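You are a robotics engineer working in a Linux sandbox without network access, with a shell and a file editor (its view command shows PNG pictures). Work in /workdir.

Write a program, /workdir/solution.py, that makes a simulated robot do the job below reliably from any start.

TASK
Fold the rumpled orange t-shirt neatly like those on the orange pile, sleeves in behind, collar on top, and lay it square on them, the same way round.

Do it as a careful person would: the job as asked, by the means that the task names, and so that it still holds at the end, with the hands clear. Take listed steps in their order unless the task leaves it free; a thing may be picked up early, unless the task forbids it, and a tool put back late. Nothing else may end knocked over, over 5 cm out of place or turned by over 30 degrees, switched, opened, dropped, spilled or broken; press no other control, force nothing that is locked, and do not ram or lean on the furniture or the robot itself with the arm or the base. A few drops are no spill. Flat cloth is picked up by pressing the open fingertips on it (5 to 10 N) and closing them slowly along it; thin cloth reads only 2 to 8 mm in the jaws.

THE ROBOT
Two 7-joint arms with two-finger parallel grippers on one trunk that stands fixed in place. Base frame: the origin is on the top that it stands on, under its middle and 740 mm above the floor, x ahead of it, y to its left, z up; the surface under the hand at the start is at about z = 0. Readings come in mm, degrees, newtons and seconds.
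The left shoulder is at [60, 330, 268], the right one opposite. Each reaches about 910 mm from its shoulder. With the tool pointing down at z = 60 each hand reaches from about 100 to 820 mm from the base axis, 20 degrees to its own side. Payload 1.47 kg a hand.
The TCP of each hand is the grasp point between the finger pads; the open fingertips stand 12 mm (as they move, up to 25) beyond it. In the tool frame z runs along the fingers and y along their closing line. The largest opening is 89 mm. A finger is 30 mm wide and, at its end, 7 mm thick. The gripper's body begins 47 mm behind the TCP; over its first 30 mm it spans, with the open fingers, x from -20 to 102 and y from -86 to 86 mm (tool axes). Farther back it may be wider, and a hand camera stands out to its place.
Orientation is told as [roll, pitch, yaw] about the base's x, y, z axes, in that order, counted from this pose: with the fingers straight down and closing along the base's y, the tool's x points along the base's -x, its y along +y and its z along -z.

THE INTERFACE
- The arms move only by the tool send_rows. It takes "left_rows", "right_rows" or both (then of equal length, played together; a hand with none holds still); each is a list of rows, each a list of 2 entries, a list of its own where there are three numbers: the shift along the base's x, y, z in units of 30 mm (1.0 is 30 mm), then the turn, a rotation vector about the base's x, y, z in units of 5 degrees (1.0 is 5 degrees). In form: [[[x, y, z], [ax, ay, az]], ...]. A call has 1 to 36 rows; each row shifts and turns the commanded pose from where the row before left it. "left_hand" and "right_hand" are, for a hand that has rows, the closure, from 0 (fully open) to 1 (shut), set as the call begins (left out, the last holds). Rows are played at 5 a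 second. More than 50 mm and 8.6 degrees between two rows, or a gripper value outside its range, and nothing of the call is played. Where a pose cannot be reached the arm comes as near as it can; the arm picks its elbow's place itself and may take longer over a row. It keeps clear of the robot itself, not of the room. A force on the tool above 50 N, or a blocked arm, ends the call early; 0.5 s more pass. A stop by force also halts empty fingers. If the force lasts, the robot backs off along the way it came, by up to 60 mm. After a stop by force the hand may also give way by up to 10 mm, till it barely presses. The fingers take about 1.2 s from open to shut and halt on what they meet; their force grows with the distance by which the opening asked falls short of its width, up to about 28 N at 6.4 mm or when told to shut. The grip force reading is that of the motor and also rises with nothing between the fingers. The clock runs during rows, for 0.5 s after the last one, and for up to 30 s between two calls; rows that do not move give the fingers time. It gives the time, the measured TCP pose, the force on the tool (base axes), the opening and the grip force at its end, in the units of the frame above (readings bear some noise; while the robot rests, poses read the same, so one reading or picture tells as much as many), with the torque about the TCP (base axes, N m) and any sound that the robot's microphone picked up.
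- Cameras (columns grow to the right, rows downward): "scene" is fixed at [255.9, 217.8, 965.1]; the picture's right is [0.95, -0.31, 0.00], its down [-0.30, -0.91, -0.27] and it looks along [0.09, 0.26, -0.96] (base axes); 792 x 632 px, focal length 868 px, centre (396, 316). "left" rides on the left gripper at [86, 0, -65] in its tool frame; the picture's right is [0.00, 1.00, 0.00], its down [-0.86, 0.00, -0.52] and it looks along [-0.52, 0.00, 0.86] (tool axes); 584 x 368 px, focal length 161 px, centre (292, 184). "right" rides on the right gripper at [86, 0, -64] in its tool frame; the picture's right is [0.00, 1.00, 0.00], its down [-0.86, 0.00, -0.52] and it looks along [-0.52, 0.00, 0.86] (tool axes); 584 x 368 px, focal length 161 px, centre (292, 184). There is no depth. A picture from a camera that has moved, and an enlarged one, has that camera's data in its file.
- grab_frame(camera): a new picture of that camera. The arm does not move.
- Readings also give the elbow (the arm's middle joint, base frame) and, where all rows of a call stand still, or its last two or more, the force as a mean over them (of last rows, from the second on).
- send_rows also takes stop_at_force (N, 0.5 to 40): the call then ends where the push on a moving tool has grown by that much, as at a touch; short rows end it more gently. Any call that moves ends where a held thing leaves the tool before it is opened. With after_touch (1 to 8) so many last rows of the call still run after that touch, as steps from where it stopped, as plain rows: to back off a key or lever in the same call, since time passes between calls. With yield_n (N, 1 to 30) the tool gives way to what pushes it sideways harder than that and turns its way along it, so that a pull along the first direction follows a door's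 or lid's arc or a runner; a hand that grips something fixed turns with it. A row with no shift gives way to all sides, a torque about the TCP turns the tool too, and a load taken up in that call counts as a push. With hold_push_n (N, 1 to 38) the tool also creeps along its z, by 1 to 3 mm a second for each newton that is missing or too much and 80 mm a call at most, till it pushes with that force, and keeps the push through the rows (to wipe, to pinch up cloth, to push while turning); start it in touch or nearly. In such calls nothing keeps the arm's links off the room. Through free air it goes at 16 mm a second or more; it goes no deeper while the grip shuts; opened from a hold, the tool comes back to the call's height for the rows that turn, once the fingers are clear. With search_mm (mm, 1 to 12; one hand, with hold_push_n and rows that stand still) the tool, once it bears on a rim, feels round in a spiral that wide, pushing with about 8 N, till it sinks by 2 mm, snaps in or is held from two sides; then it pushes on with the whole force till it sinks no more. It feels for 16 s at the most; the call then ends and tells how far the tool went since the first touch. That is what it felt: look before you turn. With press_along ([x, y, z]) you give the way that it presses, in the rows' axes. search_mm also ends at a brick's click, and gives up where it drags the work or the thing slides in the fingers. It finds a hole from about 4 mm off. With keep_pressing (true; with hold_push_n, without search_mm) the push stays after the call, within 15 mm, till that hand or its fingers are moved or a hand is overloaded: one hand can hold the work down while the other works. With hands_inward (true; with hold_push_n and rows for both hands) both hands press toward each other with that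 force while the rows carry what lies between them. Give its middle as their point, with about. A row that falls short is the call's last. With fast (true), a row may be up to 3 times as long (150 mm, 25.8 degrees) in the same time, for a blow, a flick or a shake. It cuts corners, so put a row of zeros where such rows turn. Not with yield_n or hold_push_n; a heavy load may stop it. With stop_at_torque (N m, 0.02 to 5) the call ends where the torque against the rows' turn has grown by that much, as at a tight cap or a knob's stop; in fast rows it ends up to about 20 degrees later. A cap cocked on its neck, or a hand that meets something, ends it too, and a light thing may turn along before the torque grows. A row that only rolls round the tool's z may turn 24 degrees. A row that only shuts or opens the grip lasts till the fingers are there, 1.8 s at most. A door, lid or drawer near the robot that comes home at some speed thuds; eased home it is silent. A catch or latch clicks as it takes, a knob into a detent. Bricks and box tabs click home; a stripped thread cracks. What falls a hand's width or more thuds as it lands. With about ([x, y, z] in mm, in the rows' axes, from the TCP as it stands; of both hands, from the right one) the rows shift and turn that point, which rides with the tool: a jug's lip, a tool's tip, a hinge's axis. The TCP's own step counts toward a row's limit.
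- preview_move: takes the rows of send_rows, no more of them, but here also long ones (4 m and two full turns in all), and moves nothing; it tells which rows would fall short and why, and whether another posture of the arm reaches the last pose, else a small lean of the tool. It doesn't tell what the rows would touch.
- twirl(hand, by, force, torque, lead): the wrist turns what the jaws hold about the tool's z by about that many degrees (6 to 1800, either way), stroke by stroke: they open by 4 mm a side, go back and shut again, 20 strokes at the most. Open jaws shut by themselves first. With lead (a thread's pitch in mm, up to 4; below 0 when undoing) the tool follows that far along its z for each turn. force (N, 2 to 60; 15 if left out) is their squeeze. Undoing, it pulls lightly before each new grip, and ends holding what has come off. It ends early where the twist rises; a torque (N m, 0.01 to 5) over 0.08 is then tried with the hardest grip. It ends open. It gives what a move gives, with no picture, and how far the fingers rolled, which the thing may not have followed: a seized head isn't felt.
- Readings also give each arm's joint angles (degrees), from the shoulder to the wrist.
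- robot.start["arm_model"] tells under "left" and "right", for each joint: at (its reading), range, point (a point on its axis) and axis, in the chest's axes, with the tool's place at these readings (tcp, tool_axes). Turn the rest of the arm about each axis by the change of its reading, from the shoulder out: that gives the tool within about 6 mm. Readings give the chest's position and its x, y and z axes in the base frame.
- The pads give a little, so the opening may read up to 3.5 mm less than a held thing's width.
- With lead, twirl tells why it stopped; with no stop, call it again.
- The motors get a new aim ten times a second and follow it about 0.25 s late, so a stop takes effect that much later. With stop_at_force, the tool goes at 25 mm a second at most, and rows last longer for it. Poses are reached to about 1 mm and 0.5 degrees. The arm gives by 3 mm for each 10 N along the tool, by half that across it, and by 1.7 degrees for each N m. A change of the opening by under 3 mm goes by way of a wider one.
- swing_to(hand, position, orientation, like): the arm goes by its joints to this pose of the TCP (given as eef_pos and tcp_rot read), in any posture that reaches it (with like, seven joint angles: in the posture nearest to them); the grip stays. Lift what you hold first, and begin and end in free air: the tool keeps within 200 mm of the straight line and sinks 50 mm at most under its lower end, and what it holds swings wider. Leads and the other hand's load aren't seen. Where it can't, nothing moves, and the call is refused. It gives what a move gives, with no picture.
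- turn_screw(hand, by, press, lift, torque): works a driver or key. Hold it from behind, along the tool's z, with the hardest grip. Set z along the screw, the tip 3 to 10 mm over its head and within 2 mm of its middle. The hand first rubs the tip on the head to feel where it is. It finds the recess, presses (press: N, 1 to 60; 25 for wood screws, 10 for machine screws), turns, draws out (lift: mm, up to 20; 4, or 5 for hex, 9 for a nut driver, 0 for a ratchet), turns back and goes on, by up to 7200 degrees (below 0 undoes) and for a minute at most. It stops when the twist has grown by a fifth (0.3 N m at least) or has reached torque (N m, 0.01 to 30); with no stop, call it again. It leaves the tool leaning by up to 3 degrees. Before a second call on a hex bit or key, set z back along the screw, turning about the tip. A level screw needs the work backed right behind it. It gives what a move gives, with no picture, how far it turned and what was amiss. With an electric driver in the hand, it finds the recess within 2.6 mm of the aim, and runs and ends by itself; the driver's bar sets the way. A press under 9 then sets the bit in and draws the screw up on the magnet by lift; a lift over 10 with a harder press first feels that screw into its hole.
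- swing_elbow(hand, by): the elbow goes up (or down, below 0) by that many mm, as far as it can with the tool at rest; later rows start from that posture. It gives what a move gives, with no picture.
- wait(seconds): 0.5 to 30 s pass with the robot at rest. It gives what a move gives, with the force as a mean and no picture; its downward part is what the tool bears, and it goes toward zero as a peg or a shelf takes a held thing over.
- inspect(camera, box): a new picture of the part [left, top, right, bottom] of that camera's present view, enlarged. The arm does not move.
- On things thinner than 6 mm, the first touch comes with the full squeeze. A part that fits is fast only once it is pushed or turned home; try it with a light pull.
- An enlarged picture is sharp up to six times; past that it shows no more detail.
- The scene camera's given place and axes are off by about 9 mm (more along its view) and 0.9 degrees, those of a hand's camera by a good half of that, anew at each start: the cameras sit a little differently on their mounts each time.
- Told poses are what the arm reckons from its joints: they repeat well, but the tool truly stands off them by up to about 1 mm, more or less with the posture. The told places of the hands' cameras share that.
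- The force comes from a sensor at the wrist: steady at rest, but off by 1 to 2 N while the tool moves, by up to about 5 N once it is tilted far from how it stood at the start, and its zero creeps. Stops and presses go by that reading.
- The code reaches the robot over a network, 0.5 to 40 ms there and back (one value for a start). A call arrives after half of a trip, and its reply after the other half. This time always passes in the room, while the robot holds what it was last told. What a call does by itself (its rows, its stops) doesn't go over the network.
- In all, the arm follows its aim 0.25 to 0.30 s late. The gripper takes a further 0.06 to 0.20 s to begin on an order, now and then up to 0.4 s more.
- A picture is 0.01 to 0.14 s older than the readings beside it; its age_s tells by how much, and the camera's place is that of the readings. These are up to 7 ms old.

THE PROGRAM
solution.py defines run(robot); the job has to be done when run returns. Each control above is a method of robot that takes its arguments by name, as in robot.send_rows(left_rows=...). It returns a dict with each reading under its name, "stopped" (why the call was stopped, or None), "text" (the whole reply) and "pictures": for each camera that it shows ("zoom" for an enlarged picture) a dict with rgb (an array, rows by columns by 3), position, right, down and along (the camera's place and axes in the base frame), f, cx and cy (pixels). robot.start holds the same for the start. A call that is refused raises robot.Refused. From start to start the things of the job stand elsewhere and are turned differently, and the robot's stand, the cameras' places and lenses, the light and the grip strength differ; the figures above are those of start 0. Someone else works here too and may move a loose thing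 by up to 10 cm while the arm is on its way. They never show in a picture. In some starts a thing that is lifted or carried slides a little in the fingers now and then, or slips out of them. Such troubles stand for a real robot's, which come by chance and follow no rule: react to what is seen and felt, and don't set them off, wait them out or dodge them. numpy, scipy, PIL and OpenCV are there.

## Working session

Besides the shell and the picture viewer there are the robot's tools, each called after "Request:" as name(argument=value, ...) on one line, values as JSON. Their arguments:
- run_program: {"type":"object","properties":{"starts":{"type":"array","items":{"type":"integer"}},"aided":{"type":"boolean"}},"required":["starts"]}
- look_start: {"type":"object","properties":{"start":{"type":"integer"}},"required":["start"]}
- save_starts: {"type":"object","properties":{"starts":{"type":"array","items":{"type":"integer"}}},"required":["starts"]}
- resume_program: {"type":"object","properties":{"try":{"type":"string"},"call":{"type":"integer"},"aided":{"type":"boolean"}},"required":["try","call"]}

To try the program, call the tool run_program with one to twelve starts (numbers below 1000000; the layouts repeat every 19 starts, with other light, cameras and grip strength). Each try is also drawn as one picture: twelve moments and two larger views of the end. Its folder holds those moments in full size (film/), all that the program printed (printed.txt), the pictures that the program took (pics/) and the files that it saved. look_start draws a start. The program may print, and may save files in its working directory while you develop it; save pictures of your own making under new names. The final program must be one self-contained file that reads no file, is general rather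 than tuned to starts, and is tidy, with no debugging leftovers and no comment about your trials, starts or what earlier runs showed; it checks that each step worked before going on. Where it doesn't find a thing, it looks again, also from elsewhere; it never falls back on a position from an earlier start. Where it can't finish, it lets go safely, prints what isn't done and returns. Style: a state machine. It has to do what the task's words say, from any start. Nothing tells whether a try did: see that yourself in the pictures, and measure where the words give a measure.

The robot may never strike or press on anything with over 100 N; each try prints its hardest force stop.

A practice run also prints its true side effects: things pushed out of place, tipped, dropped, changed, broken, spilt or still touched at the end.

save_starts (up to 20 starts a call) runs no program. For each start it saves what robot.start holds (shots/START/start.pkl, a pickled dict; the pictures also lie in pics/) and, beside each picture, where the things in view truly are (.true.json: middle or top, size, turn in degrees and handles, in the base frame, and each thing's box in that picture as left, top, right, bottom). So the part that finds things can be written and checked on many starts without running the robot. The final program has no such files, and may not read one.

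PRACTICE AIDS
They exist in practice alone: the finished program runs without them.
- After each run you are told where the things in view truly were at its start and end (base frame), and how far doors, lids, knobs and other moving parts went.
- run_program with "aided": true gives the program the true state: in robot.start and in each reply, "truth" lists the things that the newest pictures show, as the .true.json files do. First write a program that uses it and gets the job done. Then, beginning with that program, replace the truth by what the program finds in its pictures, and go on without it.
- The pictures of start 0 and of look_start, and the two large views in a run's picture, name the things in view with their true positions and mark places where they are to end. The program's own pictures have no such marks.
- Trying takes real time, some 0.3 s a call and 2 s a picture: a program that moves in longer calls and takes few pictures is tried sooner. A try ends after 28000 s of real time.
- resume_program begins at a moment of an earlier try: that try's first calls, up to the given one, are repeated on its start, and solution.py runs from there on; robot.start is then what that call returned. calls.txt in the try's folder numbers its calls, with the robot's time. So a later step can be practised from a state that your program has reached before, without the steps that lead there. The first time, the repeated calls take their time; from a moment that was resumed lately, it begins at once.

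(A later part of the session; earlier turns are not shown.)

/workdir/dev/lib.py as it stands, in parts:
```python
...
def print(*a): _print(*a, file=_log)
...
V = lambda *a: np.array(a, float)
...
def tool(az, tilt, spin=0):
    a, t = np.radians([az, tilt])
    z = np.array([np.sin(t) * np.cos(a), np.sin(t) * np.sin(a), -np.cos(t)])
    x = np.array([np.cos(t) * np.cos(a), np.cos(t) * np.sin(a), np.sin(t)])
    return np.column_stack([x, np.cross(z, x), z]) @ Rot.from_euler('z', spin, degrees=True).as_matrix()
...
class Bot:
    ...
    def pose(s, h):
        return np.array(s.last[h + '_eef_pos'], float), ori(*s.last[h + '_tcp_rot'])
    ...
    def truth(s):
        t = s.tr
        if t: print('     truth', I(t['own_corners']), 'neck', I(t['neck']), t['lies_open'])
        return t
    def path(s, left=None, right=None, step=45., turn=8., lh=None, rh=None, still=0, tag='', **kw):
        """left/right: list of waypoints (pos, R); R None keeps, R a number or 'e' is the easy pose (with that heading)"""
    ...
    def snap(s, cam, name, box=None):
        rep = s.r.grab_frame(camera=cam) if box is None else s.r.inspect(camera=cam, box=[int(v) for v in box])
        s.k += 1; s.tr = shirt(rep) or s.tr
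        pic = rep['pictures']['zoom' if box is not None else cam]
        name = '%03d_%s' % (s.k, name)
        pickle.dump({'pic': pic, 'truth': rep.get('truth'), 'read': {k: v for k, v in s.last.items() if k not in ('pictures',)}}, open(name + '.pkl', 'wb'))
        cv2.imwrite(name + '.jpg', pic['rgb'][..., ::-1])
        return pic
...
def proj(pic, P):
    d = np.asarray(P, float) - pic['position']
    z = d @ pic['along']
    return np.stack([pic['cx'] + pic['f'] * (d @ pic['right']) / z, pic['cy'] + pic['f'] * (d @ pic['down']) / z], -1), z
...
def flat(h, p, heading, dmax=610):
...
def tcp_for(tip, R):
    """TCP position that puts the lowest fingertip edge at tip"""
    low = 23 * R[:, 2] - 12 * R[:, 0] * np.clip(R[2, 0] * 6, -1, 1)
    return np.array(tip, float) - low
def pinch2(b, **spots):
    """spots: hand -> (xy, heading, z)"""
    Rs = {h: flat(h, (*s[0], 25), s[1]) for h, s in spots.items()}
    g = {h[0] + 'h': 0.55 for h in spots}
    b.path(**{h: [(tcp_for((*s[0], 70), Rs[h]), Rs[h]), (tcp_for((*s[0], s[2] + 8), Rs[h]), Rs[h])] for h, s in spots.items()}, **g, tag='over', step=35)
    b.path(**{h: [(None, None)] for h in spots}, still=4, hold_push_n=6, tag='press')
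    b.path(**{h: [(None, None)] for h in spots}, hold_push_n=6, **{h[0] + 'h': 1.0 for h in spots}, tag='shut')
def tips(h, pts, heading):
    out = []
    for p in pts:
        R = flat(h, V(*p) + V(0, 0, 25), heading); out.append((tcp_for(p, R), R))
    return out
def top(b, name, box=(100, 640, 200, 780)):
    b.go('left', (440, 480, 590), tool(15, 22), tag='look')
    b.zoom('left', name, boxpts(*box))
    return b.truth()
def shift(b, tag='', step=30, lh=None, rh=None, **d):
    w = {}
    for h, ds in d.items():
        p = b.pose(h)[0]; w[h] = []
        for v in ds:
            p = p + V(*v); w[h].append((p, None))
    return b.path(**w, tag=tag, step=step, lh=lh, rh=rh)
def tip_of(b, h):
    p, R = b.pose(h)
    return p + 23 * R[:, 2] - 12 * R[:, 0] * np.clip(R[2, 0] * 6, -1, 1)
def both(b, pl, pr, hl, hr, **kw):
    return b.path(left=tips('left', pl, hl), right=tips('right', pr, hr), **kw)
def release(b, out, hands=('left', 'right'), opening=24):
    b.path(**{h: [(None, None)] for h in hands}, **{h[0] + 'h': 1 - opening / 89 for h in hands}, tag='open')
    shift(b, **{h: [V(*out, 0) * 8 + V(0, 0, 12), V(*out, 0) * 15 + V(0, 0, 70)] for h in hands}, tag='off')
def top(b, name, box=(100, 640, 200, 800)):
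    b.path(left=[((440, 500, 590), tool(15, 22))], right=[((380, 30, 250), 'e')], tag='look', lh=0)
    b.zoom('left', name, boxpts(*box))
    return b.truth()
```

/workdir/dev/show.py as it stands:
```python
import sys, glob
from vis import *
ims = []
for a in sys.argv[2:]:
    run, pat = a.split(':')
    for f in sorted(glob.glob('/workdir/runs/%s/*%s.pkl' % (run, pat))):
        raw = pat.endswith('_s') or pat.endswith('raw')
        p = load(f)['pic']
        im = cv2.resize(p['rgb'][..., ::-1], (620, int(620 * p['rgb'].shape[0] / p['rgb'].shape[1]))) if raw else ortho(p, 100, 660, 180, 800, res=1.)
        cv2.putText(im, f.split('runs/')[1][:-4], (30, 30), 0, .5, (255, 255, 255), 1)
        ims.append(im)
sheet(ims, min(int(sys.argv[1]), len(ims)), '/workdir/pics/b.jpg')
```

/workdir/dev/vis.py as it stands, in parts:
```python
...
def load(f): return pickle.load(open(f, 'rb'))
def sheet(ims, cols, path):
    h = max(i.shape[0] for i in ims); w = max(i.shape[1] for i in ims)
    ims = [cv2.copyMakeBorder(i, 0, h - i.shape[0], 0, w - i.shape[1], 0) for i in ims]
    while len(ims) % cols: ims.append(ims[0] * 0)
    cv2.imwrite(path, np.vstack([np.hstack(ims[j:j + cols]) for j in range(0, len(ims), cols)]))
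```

```bash
cd /workdir/dev; ls ../runs/009_start2 ../runs/008_start2 ../runs/007_start*; cat ../runs/009_start2/calls.txt | sed -n 20,32p; python3 show.py 3 009_start2:diag '007_start0:' '007_start1:' '007_start2:' | head; python3 -c "
import cv2; print(cv2.imread('/workdir/pics/b.jpg').shape)"
```

```text
../runs/007_start0:
008_laid2.jpg
008_laid2.pkl
015_s.jpg
015_s.pkl
019_flat.jpg
019_flat.pkl
calls.txt
film
film.png
log.txt
pics
printed.txt
solution.py

../runs/007_start1:
008_laid2.jpg
008_laid2.pkl
015_s.jpg
015_s.pkl
019_flat.jpg
019_flat.pkl
calls.txt
film
film.png
log.txt
pics
printed.txt
solution.py

../runs/007_start2:
008_laid2.jpg
008_laid2.pkl
015_s.jpg
015_s.pkl
019_flat.jpg
019_flat.pkl
calls.txt
film
film.png
log.txt
pics
printed.txt
solution.py

../runs/008_start2:
001_r.jpg
001_r.pkl
008_s.jpg
008_s.pkl
012_flat.jpg
012_flat.pkl
calls.txt
film
film.png
log.txt
pics
printed.txt
solution.py

../runs/009_start2:
005_diag.jpg
005_diag.pkl
012_s.jpg
012_s.pkl
017_flat.jpg
017_flat.pkl
calls.txt
film
film.png
log.txt
pics
printed.txt
solution.py
20 49.1 s send_rows
21 50.9 s send_rows
22 52.9 s send_rows
23 56.7 s send_rows
24 60.0 s send_rows
25 64.0 s send_rows
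26 65.3 s send_rows
27 67.5 s send_rows
28 70.2 s send_rows
29 70.2 s inspect
30 73.4 s send_rows
31 75.0 s send_rows
32 76.8 s send_rows
(2240, 1860, 3)
```

```bash
cd /workdir/dev; python3 show.py 3 009_start2:diag '007_start*:laid2' '007_start*:flat' 008_start2:flat 009_start2:flat; python3 -c "
import cv2; im=cv2.imread('/workdir/pics/b.jpg'); cv2.imwrite('/workdir/pics/b.jpg',cv2.resize(im,None,fx=.75,fy=.75,interpolation=cv2.INTER_AREA))"; cat e2.py e3.py | head -70
```

```text
def run(robot):
    b = Bot(robot); n = start_no()
    swing(b, 'left', (300, 450, 600), tool(25, 31), [-25, -20, 0, 100, 0, 90, 0])
    b.path(right=[((450, -50, 400), tool(110, 0)), ((450, -100, 450), tool(50, 0)), ((450, -100, 500), tool(50, 60)), ((450, -100, 550), tool(70, 115))])
    print(b.last['text'])
    b.snap('left', 'l_top'); b.snap('left', 'l_z1', [212, 100, 372, 200]); b.snap('left', 'l_z2', [100, 60, 260, 160])
    if n == 0:
        b.go('left', (300, 465, 160), tool(25, 0), grip=0.45)
        b.go('left', (300, 465, 45))
        b.go('left', (300, 465, 5), stop_at_force=5)
        b.go('left', grip=1.0, still=3, hold_push_n=7)
        print(b.last['text'])
    else:
        b.go('left', (395, 500, 200), tool(25, 0), grip=0.45)
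        b.go('left', (395, 500, 95))
        b.go('left', grip=1.0)
    b.path(left=[((400, 430, 500), tool(20, 30)), ((400, 430, 850), tool(20, 90))], step=48, turn=8.4, still=3)
    b.snap('right', 'r1'); b.snap('right', 'r2', [146, 20, 438, 300]); b.snap('left', 'l1'); b.snap('scene', 's1')
    b.took(robot.wait(seconds=2), 'wait')
    b.took(robot.wait(seconds=2), 'wait')
def top(b, name):
    b.go('left', (480, 470, 480), tool(15, 25), tag='look')
    b.zoom('left', name, boxpts(130, 620, 220, 720))
    return b.truth()
def run(robot):
    b = Bot(robot); n = start_no()
    b.ready()
    g = {0: (395, 500, 95), 1: (380, 470, 75), 2: (420, 520, 70), 3: (350, 480, 60)}[n]
    b.go('left', (g[0], g[1], 170), 'e', grip=0.45)
    b.go('left', g)
    b.go('left', grip=1.0)
    b.path(left=[((470, 330, 500), 'e')], still=2, tag='lift')
    t = b.truth(); k = int(np.argmin(np.array(t['own_corners'])[:, 2])); L = 500 - t['own_corners'][k][2]
    b.path(left=[((470, 330, L + 10), 'e'), ((430, 600, 70), 'e')], tag='lay')
    b.go('left', grip=0.0)
    t = top(b, 'laid1')
    p = V(*t['own_corners'][k]); u = V(430, 600, 0) - p; u[2] = 0; u /= np.linalg.norm(u)
    p = p + 15 * u
    b.go('left', (p[0], p[1], 150), tool(90, 0), grip=0.45)
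    b.pinch('left', p, None)
    b.path(left=[((440, 400, 350), 45), ((500, 330, 720), 'e')], right=[((450, -150, 400), tool(50, 30)), ((500, -100, 400), tool(60, 75))], still=3, tag='lift')
    t = b.truth(); b.snap('right', 'hang'); b.zoom('right', 'hangz', boxpts(400, 600, 330, 330, 50, 750))
    k = int(np.argmin(np.array(t['own_corners'])[:, 2])); L = 720 - t['own_corners'][k][2]
    b.path(left=[((480, 290, L + 10), 'e'), ((470, 640, L - 280), 'e')], right=[((480, 0, 400), tool(50, 40)), ((480, 200, 400), tool(50, 40))], tag='lay')
    b.zoom('right', 'laid2', boxpts(300, 620, 200, 650)); t = b.truth()
    p = V(*t['own_corners'][k]) + V(0, 12, 0)
    b.go('right', (p[0], p[1], 150), tool(60, 35), grip=0.45)
    b.pinch('right', p, None)
    b.path(left=[((470, 640, 400), 'e'), ((500, 600, 450), 'e')], right=[((470, 250, 250), 'e'), ((500, 100, 450), 'e')], tag='raise')
    b.truth()
    b.path(left=[((500, 800, 450), None)], stop_at_force=4, tag='stretch')
    b.truth(); b.snap('scene', 's'); b.snap('left', 'l'); b.snap('right', 'r')
```

View /workdir/pics/b.jpg

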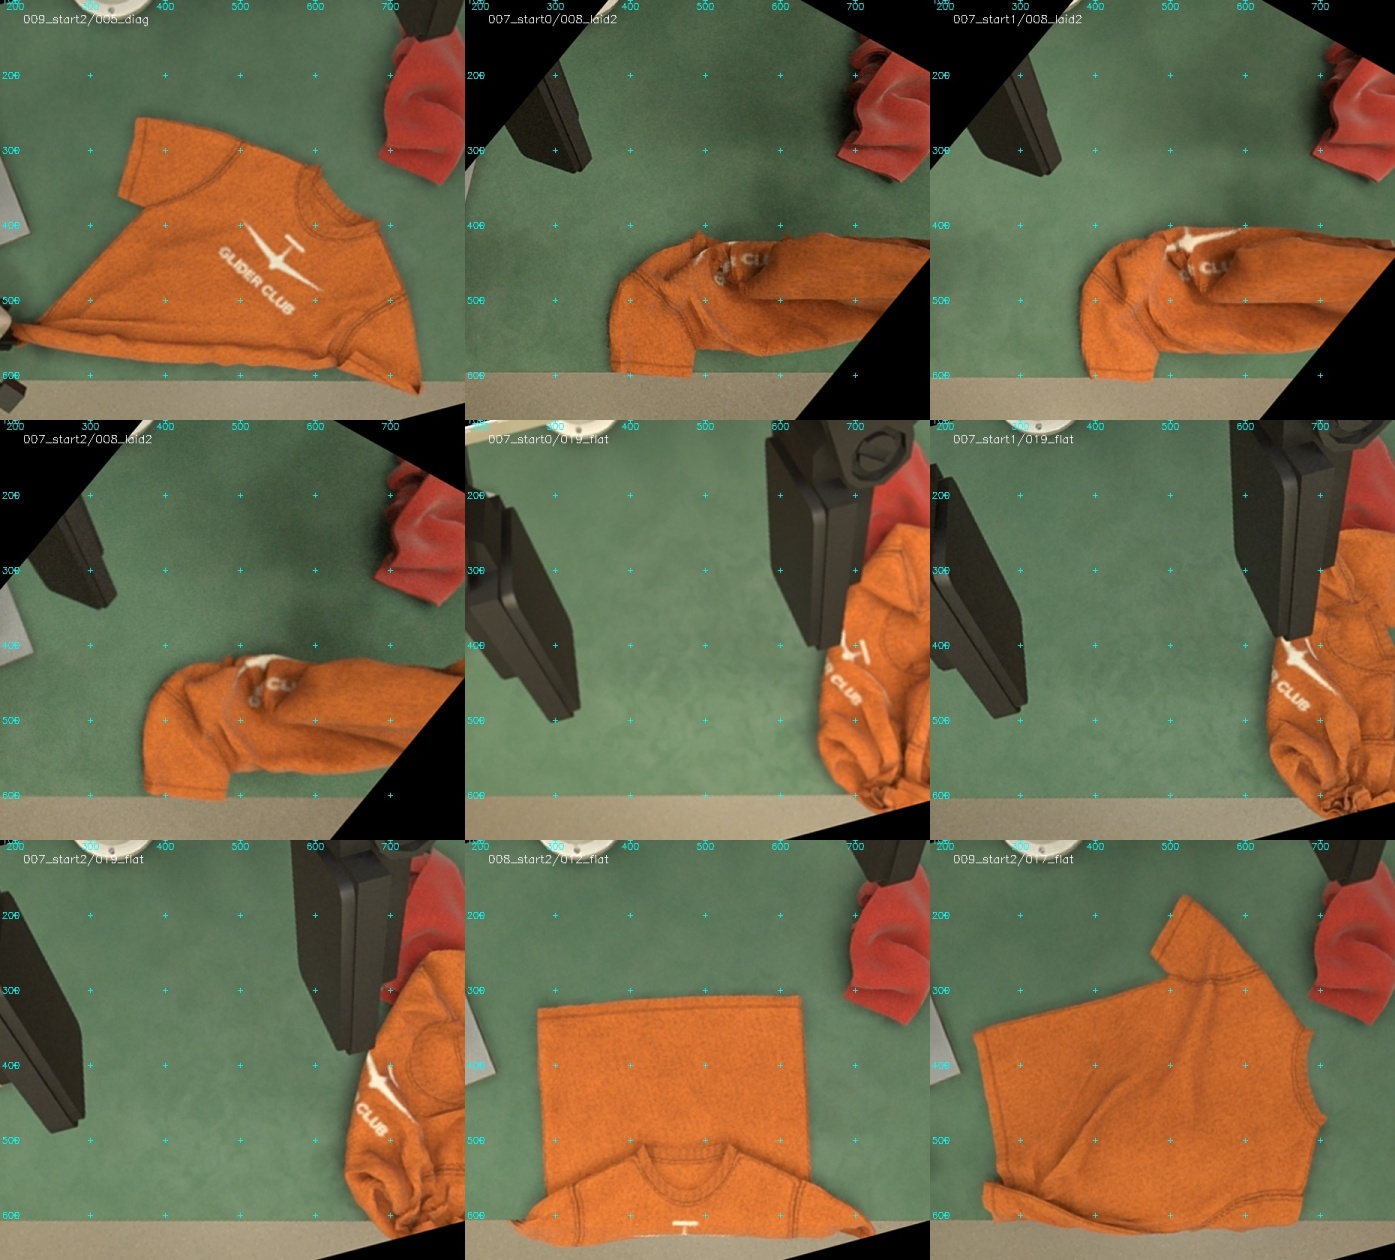

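```bash
cd /workdir/dev; cat > e13.py <<'EOF'
def run(robot):
    b = Bot(robot)
    release(b, (0, -1), hands=['right'], opening=30)
    b.path(left=[((450, 450, 420), tool(0, 0))], right=[((400, 150, 150), tool(20, 5))])
    b.path(left=[((520, 400, 250), tool(-20, 0))], right=[((275, 250, 110), tool(-30, 0))])
    b.path(left=[((540, 230, 130), tool(-35, 0))], right=[((275, 370, 100), tool(-35, 0))])
    pinch2(b, left=((533, 200), -35, 0), right=((272, 378), -35, 0))
    b.truth()
    b.path(left=tips('left', [(560, 300, 120)], 0) + tips('left', [(570, 480, 150)], 35) + tips('left', [(430, 610, 250)], 70),
           right=tips('right', [(280, 340, 70)], 0) + tips('right', [(300, 270, 100)], 35) + tips('right', [(300, 260, 220)], 75), tag='turn', step=35)
    b.truth()
    both(b, [(230, 630, 450)], [(230, 290, 520)], 75, 75, tag='raise')
    b.path(left=[(b.pose('left')[0] + V(0, 70, 0), None)], stop_at_force=1.5, tag='stretch')
    b.truth(); b.snap('scene', 's')
    w = tip_of(b, 'left')[1] - tip_of(b, 'right')[1] - 12
    yr = 310; yl = yr + w
    both(b, [(200, yl, 420), (540, yl, 70), (580, yl, 15)], [(200, yr, 490), (560, yr, 130), (620, yr, 45)], 65, 62, tag='lay', step=35)
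    b.truth()
    release(b, (1, 0))
    top(b, 'flat')
EOF
cat lib.py e13.py > ../solution.py
```

```text
(no output)
```

Request:
resume_program(try="009_start2", call=29, aided=true)

```text
start 2: the program ran to its end; ended at 111 s after 17 calls; force stops 0; side effects: none; picture: runs/017_start2/film.png
truly, at the start (base frame, mm): orange t-shirt middle [392.0, 481.0, 35.0], its own corners (two of the hem, then the upper outer ends) [[397.0, 562.0, 2.0], [415.0, 486.0, 1.0], [294.0, 464.0, 1.0], [465.0, 542.0, 3.0]], the middle of its top edge [339.0, 390.0, 2.0], 17% lying open; folded orange t-shirt middle [315.0, 50.0, 40.0], turned 113.0 degrees; folded orange t-shirt middle [307.0, 40.0, 19.0], turned 110.0 degrees; shirt board middle [311.0, 45.0, 5.0], turned 112.0 degrees
truly, at the end (base frame, mm): orange t-shirt middle [437.0, 467.0, 4.0], its own corners (two of the hem, then the upper outer ends) [[598.0, 699.0, 2.0], [291.0, 661.0, 2.0], [249.0, 392.0, 1.0], [629.0, 400.0, -67.0]], the middle of its top edge [438.0, 292.0, 2.0], 74% lying open; folded orange t-shirt middle [315.0, 50.0, 40.0], turned 113.0 degrees; folded orange t-shirt middle [307.0, 40.0, 19.0], turned 110.0 degrees; shirt board middle [311.0, 45.0, 5.0], turned 112.0 degrees
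```

```bash
cd /workdir/dev; cat ../runs/017_start2/log.txt | cut -c1-220; python3 show.py 2 017_start2:_s 017_start2:flat; tail -1 ../runs/017_start2/calls.txt
```

```text
#1 4r 71.6s open | R [540, 198, 50] F[0.3, 0.1, 0.2] w30.4 ex242
#2 9r 73.2s off | R [540, 174, 132] F[0.3, 0.0, 0.0] w30.4 ex228
#3 10r 75.3s  | L [450, 450, 421] F[0.4, 0.1, 0.4] w88.8 ex57 | R [400, 150, 150] F[0.2, 0.2, 0.1] w30.4 ex152
#4 11r 77.2s  | L [521, 400, 250] F[1.0, 0.0, 0.5] w88.8 ex106 | R [275, 249, 110] F[0.2, 0.0, -0.2] w30.4 ex124
#5 12r 79.0s  | L [539, 230, 130] F[0.7, 0.0, 0.3] w88.8 ex168 | R [274, 356, 100] F[0.2, -0.1, -0.1] w30.4 ex147
     ! right hand out of reach, approached as far as the arm can: row 5 (row 5: the arm is stretched; short by 14.0 mm and 0.0 degrees)
#6 15r 81.0s over | L [534, 200, 31] F[0.3, -0.1, 0.8] w40.5 ex223 | R [273, 378, 35] F[0.4, -1.2, 1.1] w40.5 ex190
#7 21r 82.5s press | L [534, 200, 28] F[-0.3, 0.3, 5.6] w40.5 ex224 | R [271, 380, 30] F[1.2, -1.1, 3.7] w40.5 ex189
#8 41r 88.1s shut | L [535, 201, 28] F[0.1, 0.9, 5.9] w2.3 ex224 | R [270, 382, 30] F[0.5, -0.3, 5.5] w3.9 ex189
     truth [[560, 178, 15], [405, 426, 2], [610, 735, 11], [267, 384, 11]] neck [366, 624, 3] 0.66
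#9 64r 93.2s turn | L [428, 609, 269] F[0.2, -1.0, 0.5] w2.3 ex86 | R [300, 258, 239] F[0.5, 0.8, -0.3] w3.9 ex151
     truth [[448, 636, 254], [369, 379, 88], [359, 666, 12], [302, 267, 220]] neck [257, 407, 4] 0.33
#10 77r 96.2s raise | L [230, 631, 472] F[0.5, -0.2, -0.1] w2.3 ex-16 | R [229, 286, 545] F[1.1, 0.6, 1.1] w3.9 ex97
#11 84r 98.5s stretch | L [230, 665, 472] F[0.2, -1.0, 0.7] w2.3 ex9
     ! stopped in row 2 (left hand): the force on the tool changed by as much as was asked; the commanded pose now lies on the row's line, as far along as the tool got
     truth [[249, 693, 450], [253, 638, 114], [252, 391, 32], [233, 304, 535]] neck [212, 274, 278] 0.11
#13 107r 103.9s lay | L [580, 672, 40] F[0.4, -0.6, 0.5] w2.3 ex286 | R [614, 298, 69] F[1.0, 1.3, 2.3] w3.9 ex304
     truth [[600, 697, 13], [291, 661, 2], [249, 392, 1], [624, 317, 68]] neck [438, 293, 2] 0.73
#14 115r 105.8s open | L [580, 672, 39] F[0.1, 0.1, 0.4] w24.4 ex286 | R [614, 297, 68] F[1.0, 0.9, 2.7] w23.9 ex304
#15 120r 107.2s off | L [603, 672, 122] F[0.8, 0.4, 0.2] w24.4 ex276 | R [636, 298, 149] F[0.9, 0.8, 2.5] w23.9 ex301
#16 123r 110.5s look | L [440, 501, 590] F[0.2, 0.4, 0.7] w88.8 ex38 | R [380, 29, 252] F[0.2, 0.1, -0.1] w23.9 ex98
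     truth [[598, 699, 2], [291, 661, 2], [249, 392, 1], [629, 400, -67]] neck [438, 292, 2] 0.74
46 110.5 s inspect
```

View /workdir/pics/b.jpg

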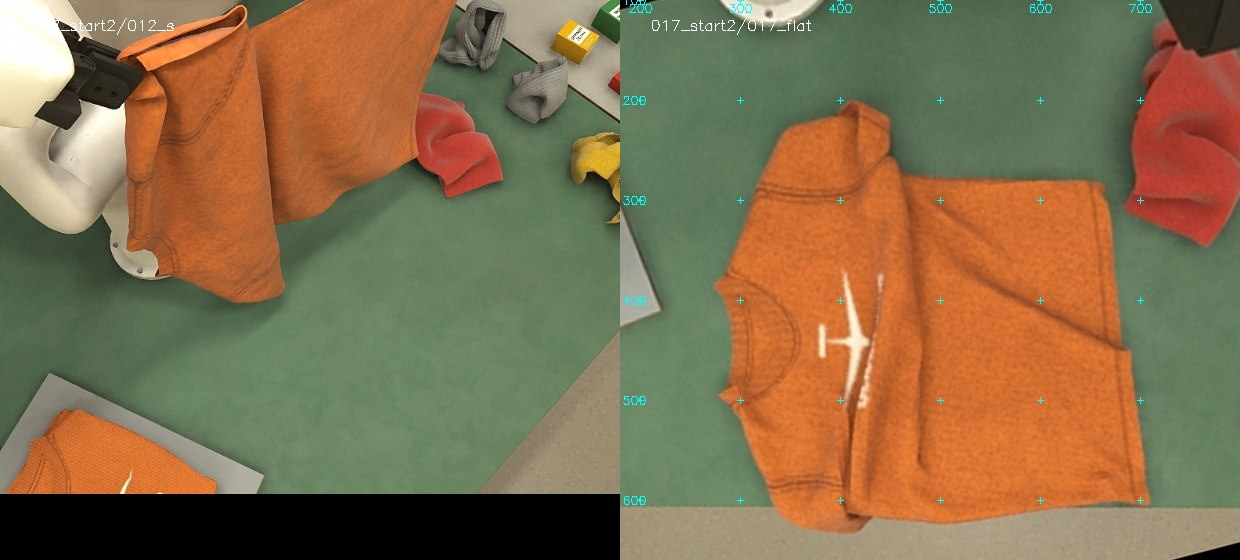

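```bash
cd /workdir/dev; cat > e14.py <<'EOF'
def run(robot):
    b = Bot(robot)
    b.path(left=[((390, 620, 250), tool(65, 0))], right=[((350, 230, 200), tool(75, 5))])
    pinch2(b, left=((353, 650), 85, 0), right=((335, 316), 80, 0))
    b.truth()
    both(b, [(330, 655, 150), (240, 660, 400)], [(320, 290, 150), (240, 270, 400)], 80, 78, tag='raise')
    b.path(left=[(b.pose('left')[0] + V(0, 80, 0), None)], stop_at_force=1.5, tag='stretch')
    b.truth(); b.snap('scene', 's')
    w = np.linalg.norm(tip_of(b, 'left') - tip_of(b, 'right')) - 12; print('w', w)
    a = np.radians(97); ax = V(np.cos(a), np.sin(a), 0); d = V(ax[1], -ax[0], 0); e = V(577, 275, 0)
    pr = [e - 365 * d + V(0, 0, 385), e - 365 * d + V(0, 0, 355), e - 40 * d + V(0, 0, 45), e + V(0, 0, 12)]
    both(b, [p + w * ax for p in pr], pr, 82, 75, tag='lay', step=35)
    b.truth()
    release(b, (1, 0))
    top(b, 'flat')
EOF
cat lib.py e14.py > ../solution.py
```

```text
(no output)
```

Request:
resume_program(try="017_start2", call=46, aided=true)

```text
start 2: the program ran to its end; ended at 135 s after 12 calls; force stops 0; side effects: none; picture: runs/018_start2/film.png
truly, at the start (base frame, mm): orange t-shirt middle [392.0, 481.0, 35.0], its own corners (two of the hem, then the upper outer ends) [[397.0, 562.0, 2.0], [415.0, 486.0, 1.0], [294.0, 464.0, 1.0], [465.0, 542.0, 3.0]], the middle of its top edge [339.0, 390.0, 2.0], 17% lying open; folded orange t-shirt middle [315.0, 50.0, 40.0], turned 113.0 degrees; folded orange t-shirt middle [307.0, 40.0, 19.0], turned 110.0 degrees; shirt board middle [311.0, 45.0, 5.0], turned 112.0 degrees
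truly, at the end (base frame, mm): orange t-shirt middle [453.0, 454.0, 5.0], its own corners (two of the hem, then the upper outer ends) [[283.0, 686.0, 2.0], [476.0, 709.0, 7.0], [432.0, 323.0, 9.0], [262.0, 329.0, 13.0]], the middle of its top edge [525.0, 252.0, 2.0], 72% lying open; folded orange t-shirt middle [315.0, 50.0, 40.0], turned 113.0 degrees; folded orange t-shirt middle [307.0, 40.0, 19.0], turned 110.0 degrees; shirt board middle [311.0, 45.0, 5.0], turned 112.0 degrees
```

```bash
cd /workdir/dev; cat ../runs/018_start2/log.txt | cut -c1-220; python3 show.py 2 018_start2:_s 018_start2:flat; tail -1 ../runs/018_start2/calls.txt
```

```text
#1 2r 113.0s  | L [390, 620, 249] F[0.5, -0.1, 0.4] w88.8 ex63 | R [350, 231, 199] F[0.4, -0.1, 0.1] w23.9 ex184
#2 5r 115.1s over | L [353, 649, 31] F[0.4, 0.2, 0.5] w40.0 ex171 | R [336, 319, 31] F[0.0, -0.1, -0.2] w40.0 ex205
#3 13r 116.7s press | L [354, 650, 26] F[-0.8, -0.9, 6.7] w40.0 ex176 | R [337, 320, 26] F[-0.4, -1.7, 6.6] w40.0 ex205
#4 21r 118.2s shut | L [354, 651, 27] F[0.3, -0.1, 5.9] w3.7 ex175 | R [338, 321, 27] F[1.0, -0.2, 5.9] w3.7 ex205
     truth [[595, 702, 2], [311, 664, 2], [260, 385, 1], [629, 391, -65]] neck [420, 291, 2] 0.73
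#5 36r 121.2s raise | L [238, 659, 420] F[0.4, -0.2, -0.3] w3.7 ex-7 | R [239, 272, 420] F[0.7, 0.1, 0.2] w3.7 ex129
#6 51r 124.4s stretch | L [238, 717, 420] F[0.6, -0.5, 0.1] w3.7 ex40
     ! stopped in row 2 (left hand): the force on the tool changed by as much as was asked; the commanded pose now lies on the row's line, as far along as the tool got
     truth [[226, 722, 140], [229, 723, 344], [229, 345, 253], [270, 366, 59]] neck [241, 260, 318] 0.15
w 436.50698216260827
#8 75r 129.1s lay | L [524, 708, 37] F[0.4, -0.5, 0.8] w3.7 ex265 | R [577, 272, 38] F[0.9, 0.8, 1.2] w3.7 ex295
     truth [[282, 686, 2], [478, 711, 6], [432, 323, 8], [262, 329, 13]] neck [526, 254, 2] 0.68
#9 81r 130.2s open | L [524, 708, 37] F[0.4, -0.1, 0.6] w23.7 ex265 | R [577, 272, 39] F[1.0, 0.1, 1.5] w23.7 ex294
#10 87r 131.6s off | L [547, 708, 118] F[-0.1, -0.4, 0.2] w23.7 ex253 | R [600, 272, 120] F[1.1, 0.2, 1.1] w23.7 ex290
#11 89r 134.5s look | L [440, 500, 589] F[0.8, 0.2, 0.3] w88.8 ex39 | R [380, 28, 249] F[0.0, -0.2, -0.2] w23.7 ex100
     truth [[283, 686, 2], [476, 709, 7], [432, 323, 9], [262, 329, 13]] neck [525, 252, 2] 0.72
58 134.6 s inspect
```

View /workdir/pics/b.jpg

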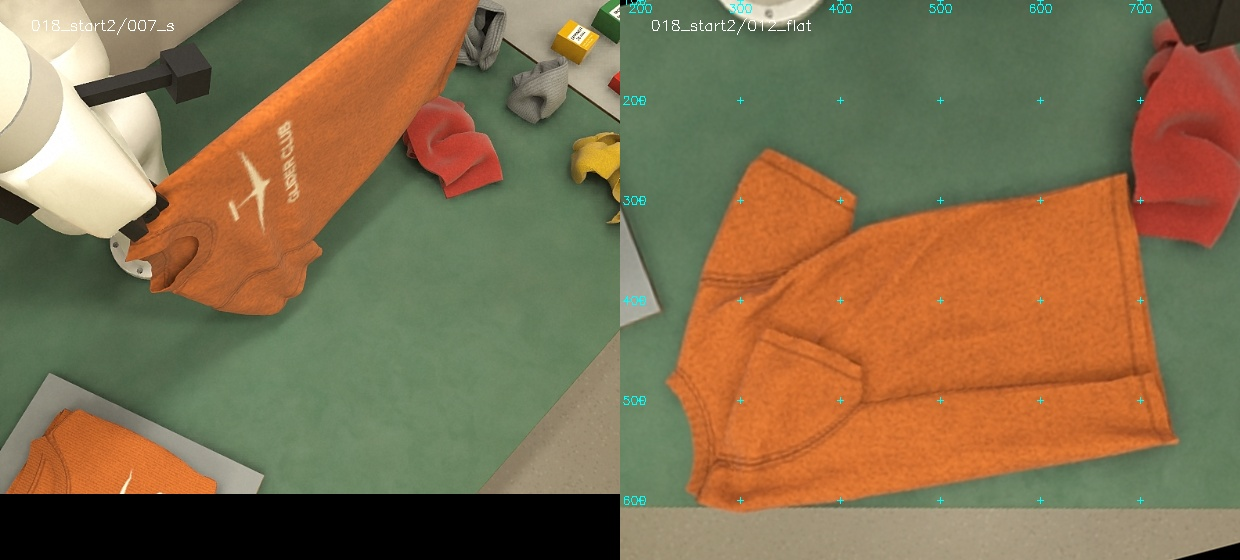

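```bash
cd /workdir/dev; cat >> lib.py <<'EOF'
def rolled(h, pts, heading, rolls):
    """like tips, with the fingers swung by roll degrees toward the heading's left"""
    out = []
    for p, r in zip(pts, rolls):
        R = flat(h, V(*p) + V(0, 0, 25), heading); a = np.radians(heading)
        R = Rot.from_rotvec(V(np.cos(a), np.sin(a), 0) * r, degrees=True).as_matrix() @ R
        out.append((tcp_for(p, R), R))
    return out
EOF
cat > e15.py <<'EOF'
def run(robot):
    b = Bot(robot)
    b.path(left=[((330, 620, 250), tool(75, 0))], right=[((290, 230, 200), tool(85, 5))])
    pinch2(b, left=((286, 665), 97, 0), right=((262, 332), 92, 0))
    b.truth()
    b.path(left=rolled('left', [(305, 667, 35), (350, 673, 62), (390, 678, 62), (388, 678, 40), (374, 676, 20)], 97, [0, 10, 25, 25, 25]),
           right=tips('right', [(290, 336, 55), (370, 346, 110), (450, 356, 95), (485, 360, 50), (486, 360, 26)], 85), tag='fold', step=25)
    b.truth()
    b.path(left=[(None, None)], right=[(None, None)], lh=0.75, rh=0.75)
    shift(b, left=[(25, 3, 3), (20, 0, 70)], right=[(30, 3, 0), (15, 0, 70)])
    top(b, 'flapB')
EOF
cat lib.py e15.py > ../solution.py
```

```text
(no output)
```

Request:
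resume_program(try="018_start2", call=58, aided=true)

```text
start 2: the program ran to its end; ended at 153 s after 9 calls; force stops 0; side effects: none; picture: runs/019_start2/film.png
truly, at the start (base frame, mm): orange t-shirt middle [392.0, 481.0, 35.0], its own corners (two of the hem, then the upper outer ends) [[397.0, 562.0, 2.0], [415.0, 486.0, 1.0], [294.0, 464.0, 1.0], [465.0, 542.0, 3.0]], the middle of its top edge [339.0, 390.0, 2.0], 17% lying open; folded orange t-shirt middle [315.0, 50.0, 40.0], turned 113.0 degrees; folded orange t-shirt middle [307.0, 40.0, 19.0], turned 110.0 degrees; shirt board middle [311.0, 45.0, 5.0], turned 112.0 degrees
truly, at the end (base frame, mm): orange t-shirt middle [468.0, 462.0, 8.0], its own corners (two of the hem, then the upper outer ends) [[377.0, 700.0, 20.0], [464.0, 710.0, 6.0], [419.0, 325.0, 7.0], [518.0, 382.0, 12.0]], the middle of its top edge [513.0, 255.0, 2.0], 50% lying open; folded orange t-shirt middle [315.0, 50.0, 40.0], turned 113.0 degrees; folded orange t-shirt middle [307.0, 40.0, 19.0], turned 110.0 degrees; shirt board middle [311.0, 45.0, 5.0], turned 112.0 degrees
```

```bash
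cd /workdir/dev; cat ../runs/019_start2/log.txt | cut -c1-220; python3 show.py 2 019_start2:flapB; tail -1 ../runs/019_start2/calls.txt
```

```text
#1 2r 137.0s  | L [330, 621, 249] F[0.7, 0.4, 0.3] w88.8 ex17 | R [290, 231, 200] F[0.1, 0.4, 0.4] w23.7 ex172
#2 4r 139.0s over | L [285, 665, 31] F[0.4, -0.3, 0.3] w40.0 ex141 | R [263, 334, 32] F[0.4, 0.1, 0.3] w39.6 ex187
#3 13r 140.6s press | L [287, 665, 26] F[0.1, -0.8, 4.5] w40.5 ex147 | R [264, 335, 26] F[0.7, -1.0, 6.2] w40.0 ex186
#4 22r 142.1s shut | L [288, 666, 26] F[1.1, 0.3, 6.1] w3.2 ex146 | R [265, 336, 27] F[1.7, -0.3, 6.1] w2.8 ex186
     truth [[285, 689, 1], [462, 710, 6], [420, 327, 9], [266, 331, 11]] neck [513, 255, 2] 0.7
#5 42r 145.9s fold | L [382, 676, 38] F[0.7, 0.0, 0.6] w3.2 ex249 | R [484, 351, 46] F[1.2, -0.2, 2.2] w2.8 ex287
     truth [[368, 698, 16], [462, 710, 6], [419, 325, 7], [484, 358, 30]] neck [513, 255, 2] 0.5
#6 50r 147.8s  | L [382, 676, 38] F[0.1, 0.0, 1.6] w22.1 ex249 | R [483, 351, 46] F[1.3, -0.2, 2.3] w22.1 ex287
#7 56r 149.5s  | L [426, 679, 110] F[0.7, 0.1, 0.2] w22.1 ex248 | R [528, 354, 116] F[1.2, 0.1, 2.4] w22.1 ex283
#8 58r 152.6s look | L [440, 500, 590] F[0.7, 0.1, 0.7] w88.8 ex34 | R [381, 30, 250] F[0.3, 0.0, 0.0] w22.1 ex103
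     truth [[377, 700, 20], [464, 710, 6], [419, 325, 7], [518, 382, 12]] neck [513, 255, 2] 0.5
67 152.6 s inspect
```

View /workdir/pics/b.jpg

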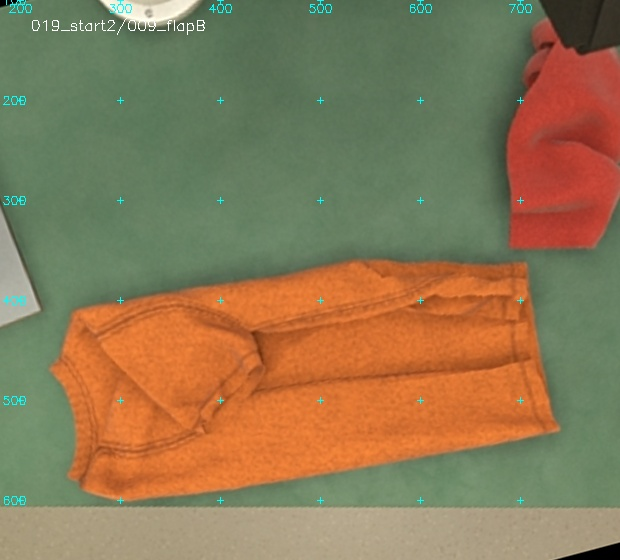

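```bash
cd /workdir/runs/019_start2; ls film pics; python3 -c "
import cv2,glob
f=sorted(glob.glob('film/*')); print(cv2.imread(f[0]).shape)"
```

```text
film:
00_110s.png
01_117s.png
02_117s.png
03_124s.png
04_124s.png
05_132s.png
06_132s.png
07_139s.png
08_139s.png
09_148s.png
10_148s.png
11_153s.png

pics:
083_zoom.json
083_zoom.png
094_zoom.json
094_zoom.png
(400, 640, 3)
```

View /workdir/runs/019_start2/film.png

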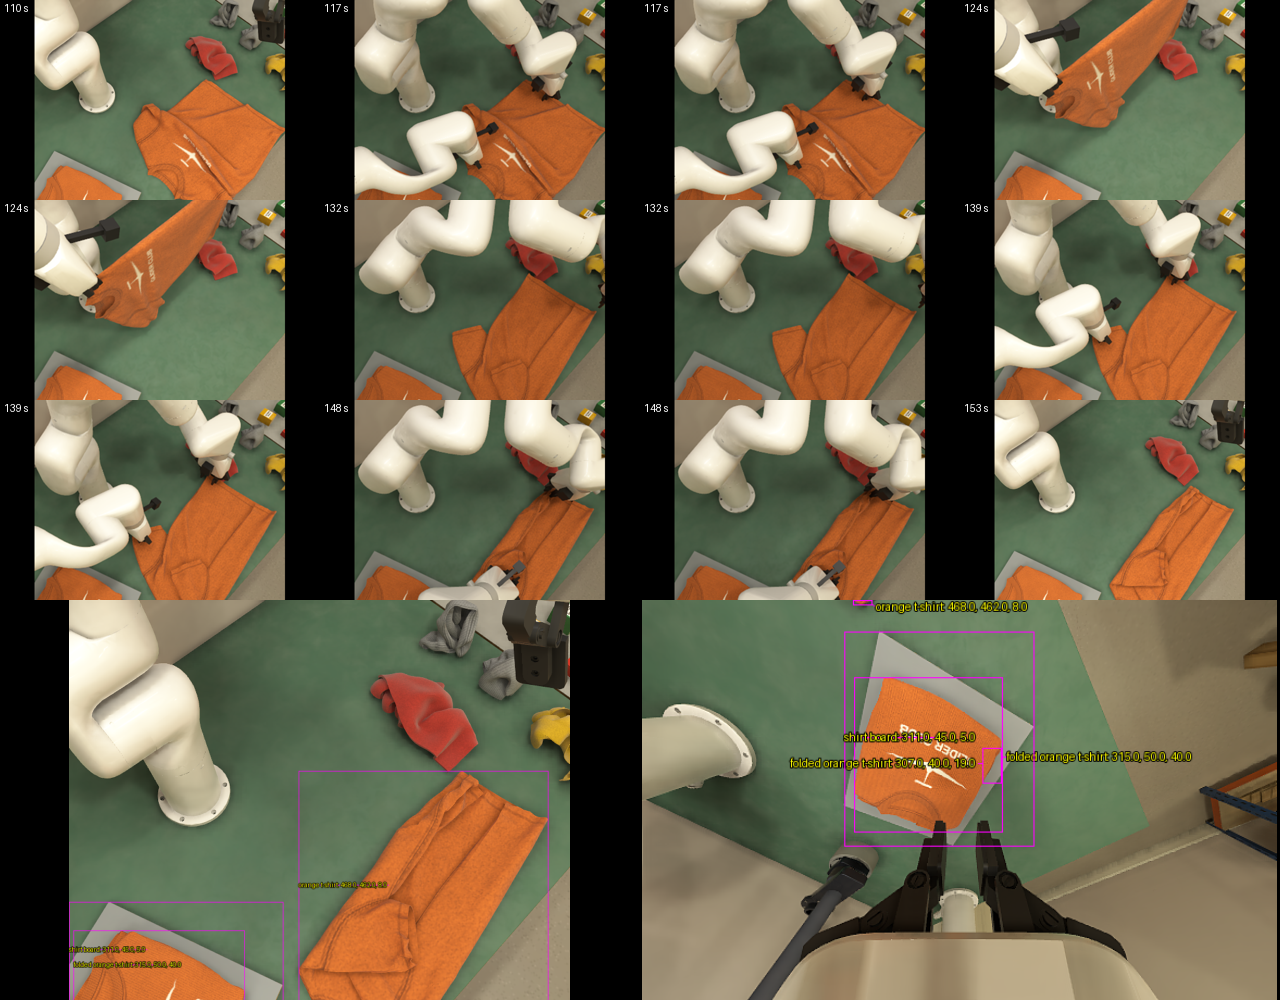

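```bash
cd /workdir/runs/019_start2; python3 -c "
import cv2,numpy as np
a=cv2.imread('film/09_148s.png')[130:330,370:570]; b=cv2.imread('film/11_153s.png')[130:330,370:570]
cv2.imwrite('/workdir/pics/b.jpg',cv2.resize(np.hstack([a,b]),None,fx=3,fy=3,interpolation=cv2.INTER_CUBIC))"
```

```text
(no output)
```

View /workdir/pics/b.jpg

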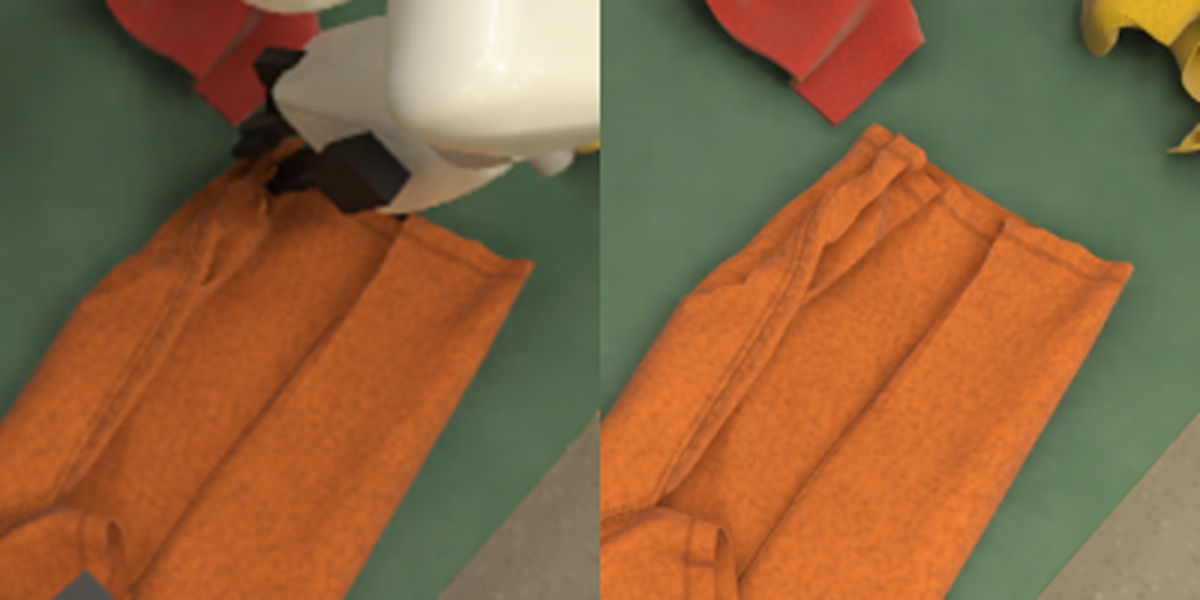

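```bash
cd /workdir/dev; python3 - <<'EOF'
s=open('lib.py').read()
s=s.replace("def pinch2(b, **spots):","def pinch2(b, opening=40, **spots):").replace("g = {h[0] + 'h': 0.55 for h in spots}","g = {h[0] + 'h': 1 - opening / 89 for h in spots}")
open('lib.py','w').write(s)
EOF
cat > e15.py <<'EOF'
def run(robot):
    b = Bot(robot)
    b.path(left=[((330, 620, 250), tool(75, 0))], right=[((290, 230, 200), tool(85, 5))])
    pinch2(b, opening=36, left=((279, 665), 97, 0), right=((260, 332), 92, 0))
    b.truth()
    b.path(left=rolled('left', [(285, 666, 25), (365, 675, 100)], 97, [0, 10]),
           right=tips('right', [(270, 334, 35), (365, 346, 125)], 85), tag='up', step=25)
    b.snap('scene', 's')
    b.path(left=rolled('left', [(352, 674, 60), (356, 674, 35), (366, 675, 20)], 97, [20, 28, 28]),
           right=tips('right', [(410, 351, 100), (450, 356, 65), (482, 360, 28)], 85), tag='down', step=20)
    b.truth(); b.snap('scene', 's')
    b.path(left=[(None, None)], right=[(None, None)], lh=0.78, rh=0.75)
    shift(b, left=[(22, 3, 10), (20, 0, 70)], right=[(30, 3, 0), (15, 0, 70)])
    top(b, 'flapB')
EOF
cat lib.py e15.py > ../solution.py
cat > crop.py <<'EOF'
import sys, glob
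from vis import *
# crop.py x y z size run:pattern ...   enlarged raw crops round a point
P = np.array(sys.argv[1:4], float); size = float(sys.argv[4]); ims = []
for a in sys.argv[5:]:
    run, pat = a.split(':')
    for f in sorted(glob.glob('/workdir/runs/%s/*%s.pkl' % (run, pat))):
        p = load(f)['pic']; uv, z = proj(p, P); r = size / 2 * p['f'] / z; k = 210 / r
        M = np.array([[k, 0, 210 - k * uv[0]], [0, k, 210 - k * uv[1]]])
        im = cv2.warpAffine(p['rgb'][..., ::-1], M, (420, 420), flags=cv2.INTER_CUBIC)
        cv2.putText(im, f.split('runs/')[1][:-4], (10, 15), 0, .45, (255, 255, 255), 1); ims.append(im)
sheet(ims, min(3, len(ims)), '/workdir/pics/c.jpg')
EOF
```

```text
(no output)
```

Request:
resume_program(try="018_start2", call=58, aided=true)

```text
start 2: the program ran to its end; ended at 154 s after 12 calls; force stops 0; side effects: none; picture: runs/020_start2/film.png
truly, at the start (base frame, mm): orange t-shirt middle [392.0, 481.0, 35.0], its own corners (two of the hem, then the upper outer ends) [[397.0, 562.0, 2.0], [415.0, 486.0, 1.0], [294.0, 464.0, 1.0], [465.0, 542.0, 3.0]], the middle of its top edge [339.0, 390.0, 2.0], 17% lying open; folded orange t-shirt middle [315.0, 50.0, 40.0], turned 113.0 degrees; folded orange t-shirt middle [307.0, 40.0, 19.0], turned 110.0 degrees; shirt board middle [311.0, 45.0, 5.0], turned 112.0 degrees
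truly, at the end (base frame, mm): orange t-shirt middle [464.0, 462.0, 8.0], its own corners (two of the hem, then the upper outer ends) [[364.0, 698.0, 16.0], [463.0, 710.0, 6.0], [422.0, 325.0, 7.0], [499.0, 381.0, 18.0]], the middle of its top edge [514.0, 254.0, 2.0], 54% lying open; folded orange t-shirt middle [315.0, 50.0, 40.0], turned 113.0 degrees; folded orange t-shirt middle [307.0, 40.0, 19.0], turned 110.0 degrees; shirt board middle [311.0, 45.0, 5.0], turned 112.0 degrees
```

```bash
cd /workdir/dev; cat ../runs/020_start2/log.txt | cut -c1-220; python3 crop.py 420 500 0 580 020_start2:_s 020_start2:flapB; tail -1 ../runs/020_start2/calls.txt
```

```text
#1 2r 136.9s  | L [330, 621, 249] F[0.0, 0.2, 0.2] w88.8 ex18 | R [290, 231, 201] F[0.2, 0.0, 0.3] w23.7 ex171
#2 6r 139.1s over | L [279, 664, 31] F[0.5, -0.1, 0.5] w35.6 ex138 | R [260, 333, 31] F[0.1, 0.0, -0.3] w35.6 ex186
#3 13r 140.6s press | L [280, 665, 26] F[0.7, -1.3, 6.2] w35.6 ex142 | R [261, 335, 26] F[0.5, -1.4, 5.8] w36.1 ex186
#4 24r 142.2s shut | L [281, 666, 26] F[0.6, -0.3, 6.6] w2.8 ex143 | R [263, 336, 27] F[1.5, -0.3, 5.8] w2.8 ex186
     truth [[276, 689, 1], [464, 710, 6], [423, 326, 9], [263, 332, 11]] neck [516, 254, 2] 0.71
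#5 37r 144.3s up | L [367, 674, 119] F[0.6, -0.1, 0.0] w2.3 ex161 | R [362, 349, 145] F[0.6, -0.1, 0.5] w2.8 ex216
#7 50r 146.9s down | L [377, 676, 40] F[0.6, 0.1, 0.4] w2.3 ex252 | R [483, 354, 54] F[1.2, -0.1, 2.0] w2.8 ex282
     truth [[362, 697, 18], [463, 710, 6], [423, 327, 9], [484, 361, 39]] neck [514, 254, 2] 0.54
#9 56r 148.2s  | L [377, 676, 40] F[0.2, 0.0, 0.3] w19.6 ex252 | R [483, 354, 54] F[1.3, -0.1, 1.8] w22.1 ex282
#10 61r 149.9s  | L [419, 679, 120] F[0.3, 0.3, 0.5] w19.6 ex247 | R [528, 357, 124] F[1.4, -0.3, 2.1] w22.1 ex277
#11 63r 153.6s look | L [440, 500, 590] F[0.3, 0.1, 0.7] w88.8 ex36 | R [380, 29, 249] F[0.5, 0.1, 0.1] w22.1 ex101
     truth [[364, 698, 16], [463, 710, 6], [422, 325, 7], [499, 381, 18]] neck [514, 254, 2] 0.54
70 153.7 s inspect
```

View /workdir/pics/c.jpg

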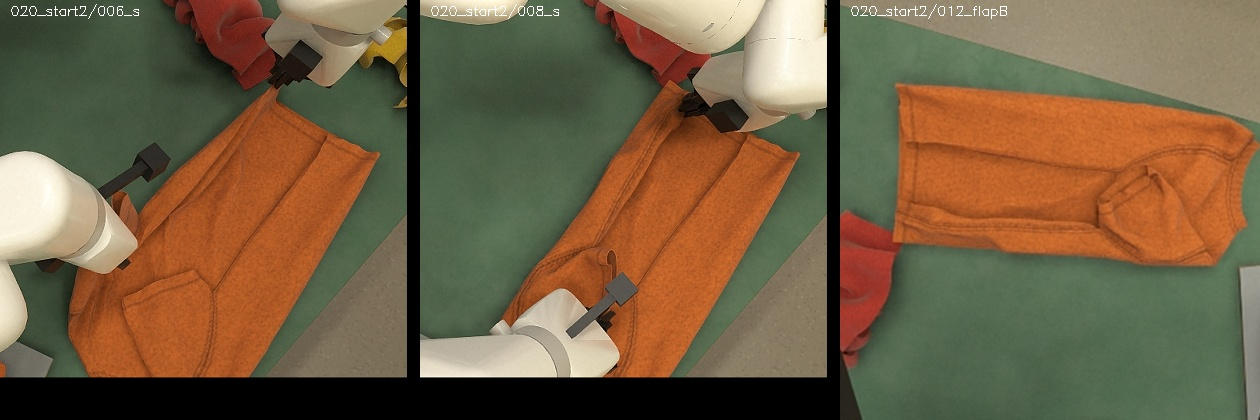

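```bash
cd /workdir/dev; python3 show.py 1 020_start2:flapB
```

```text
(no output)
```

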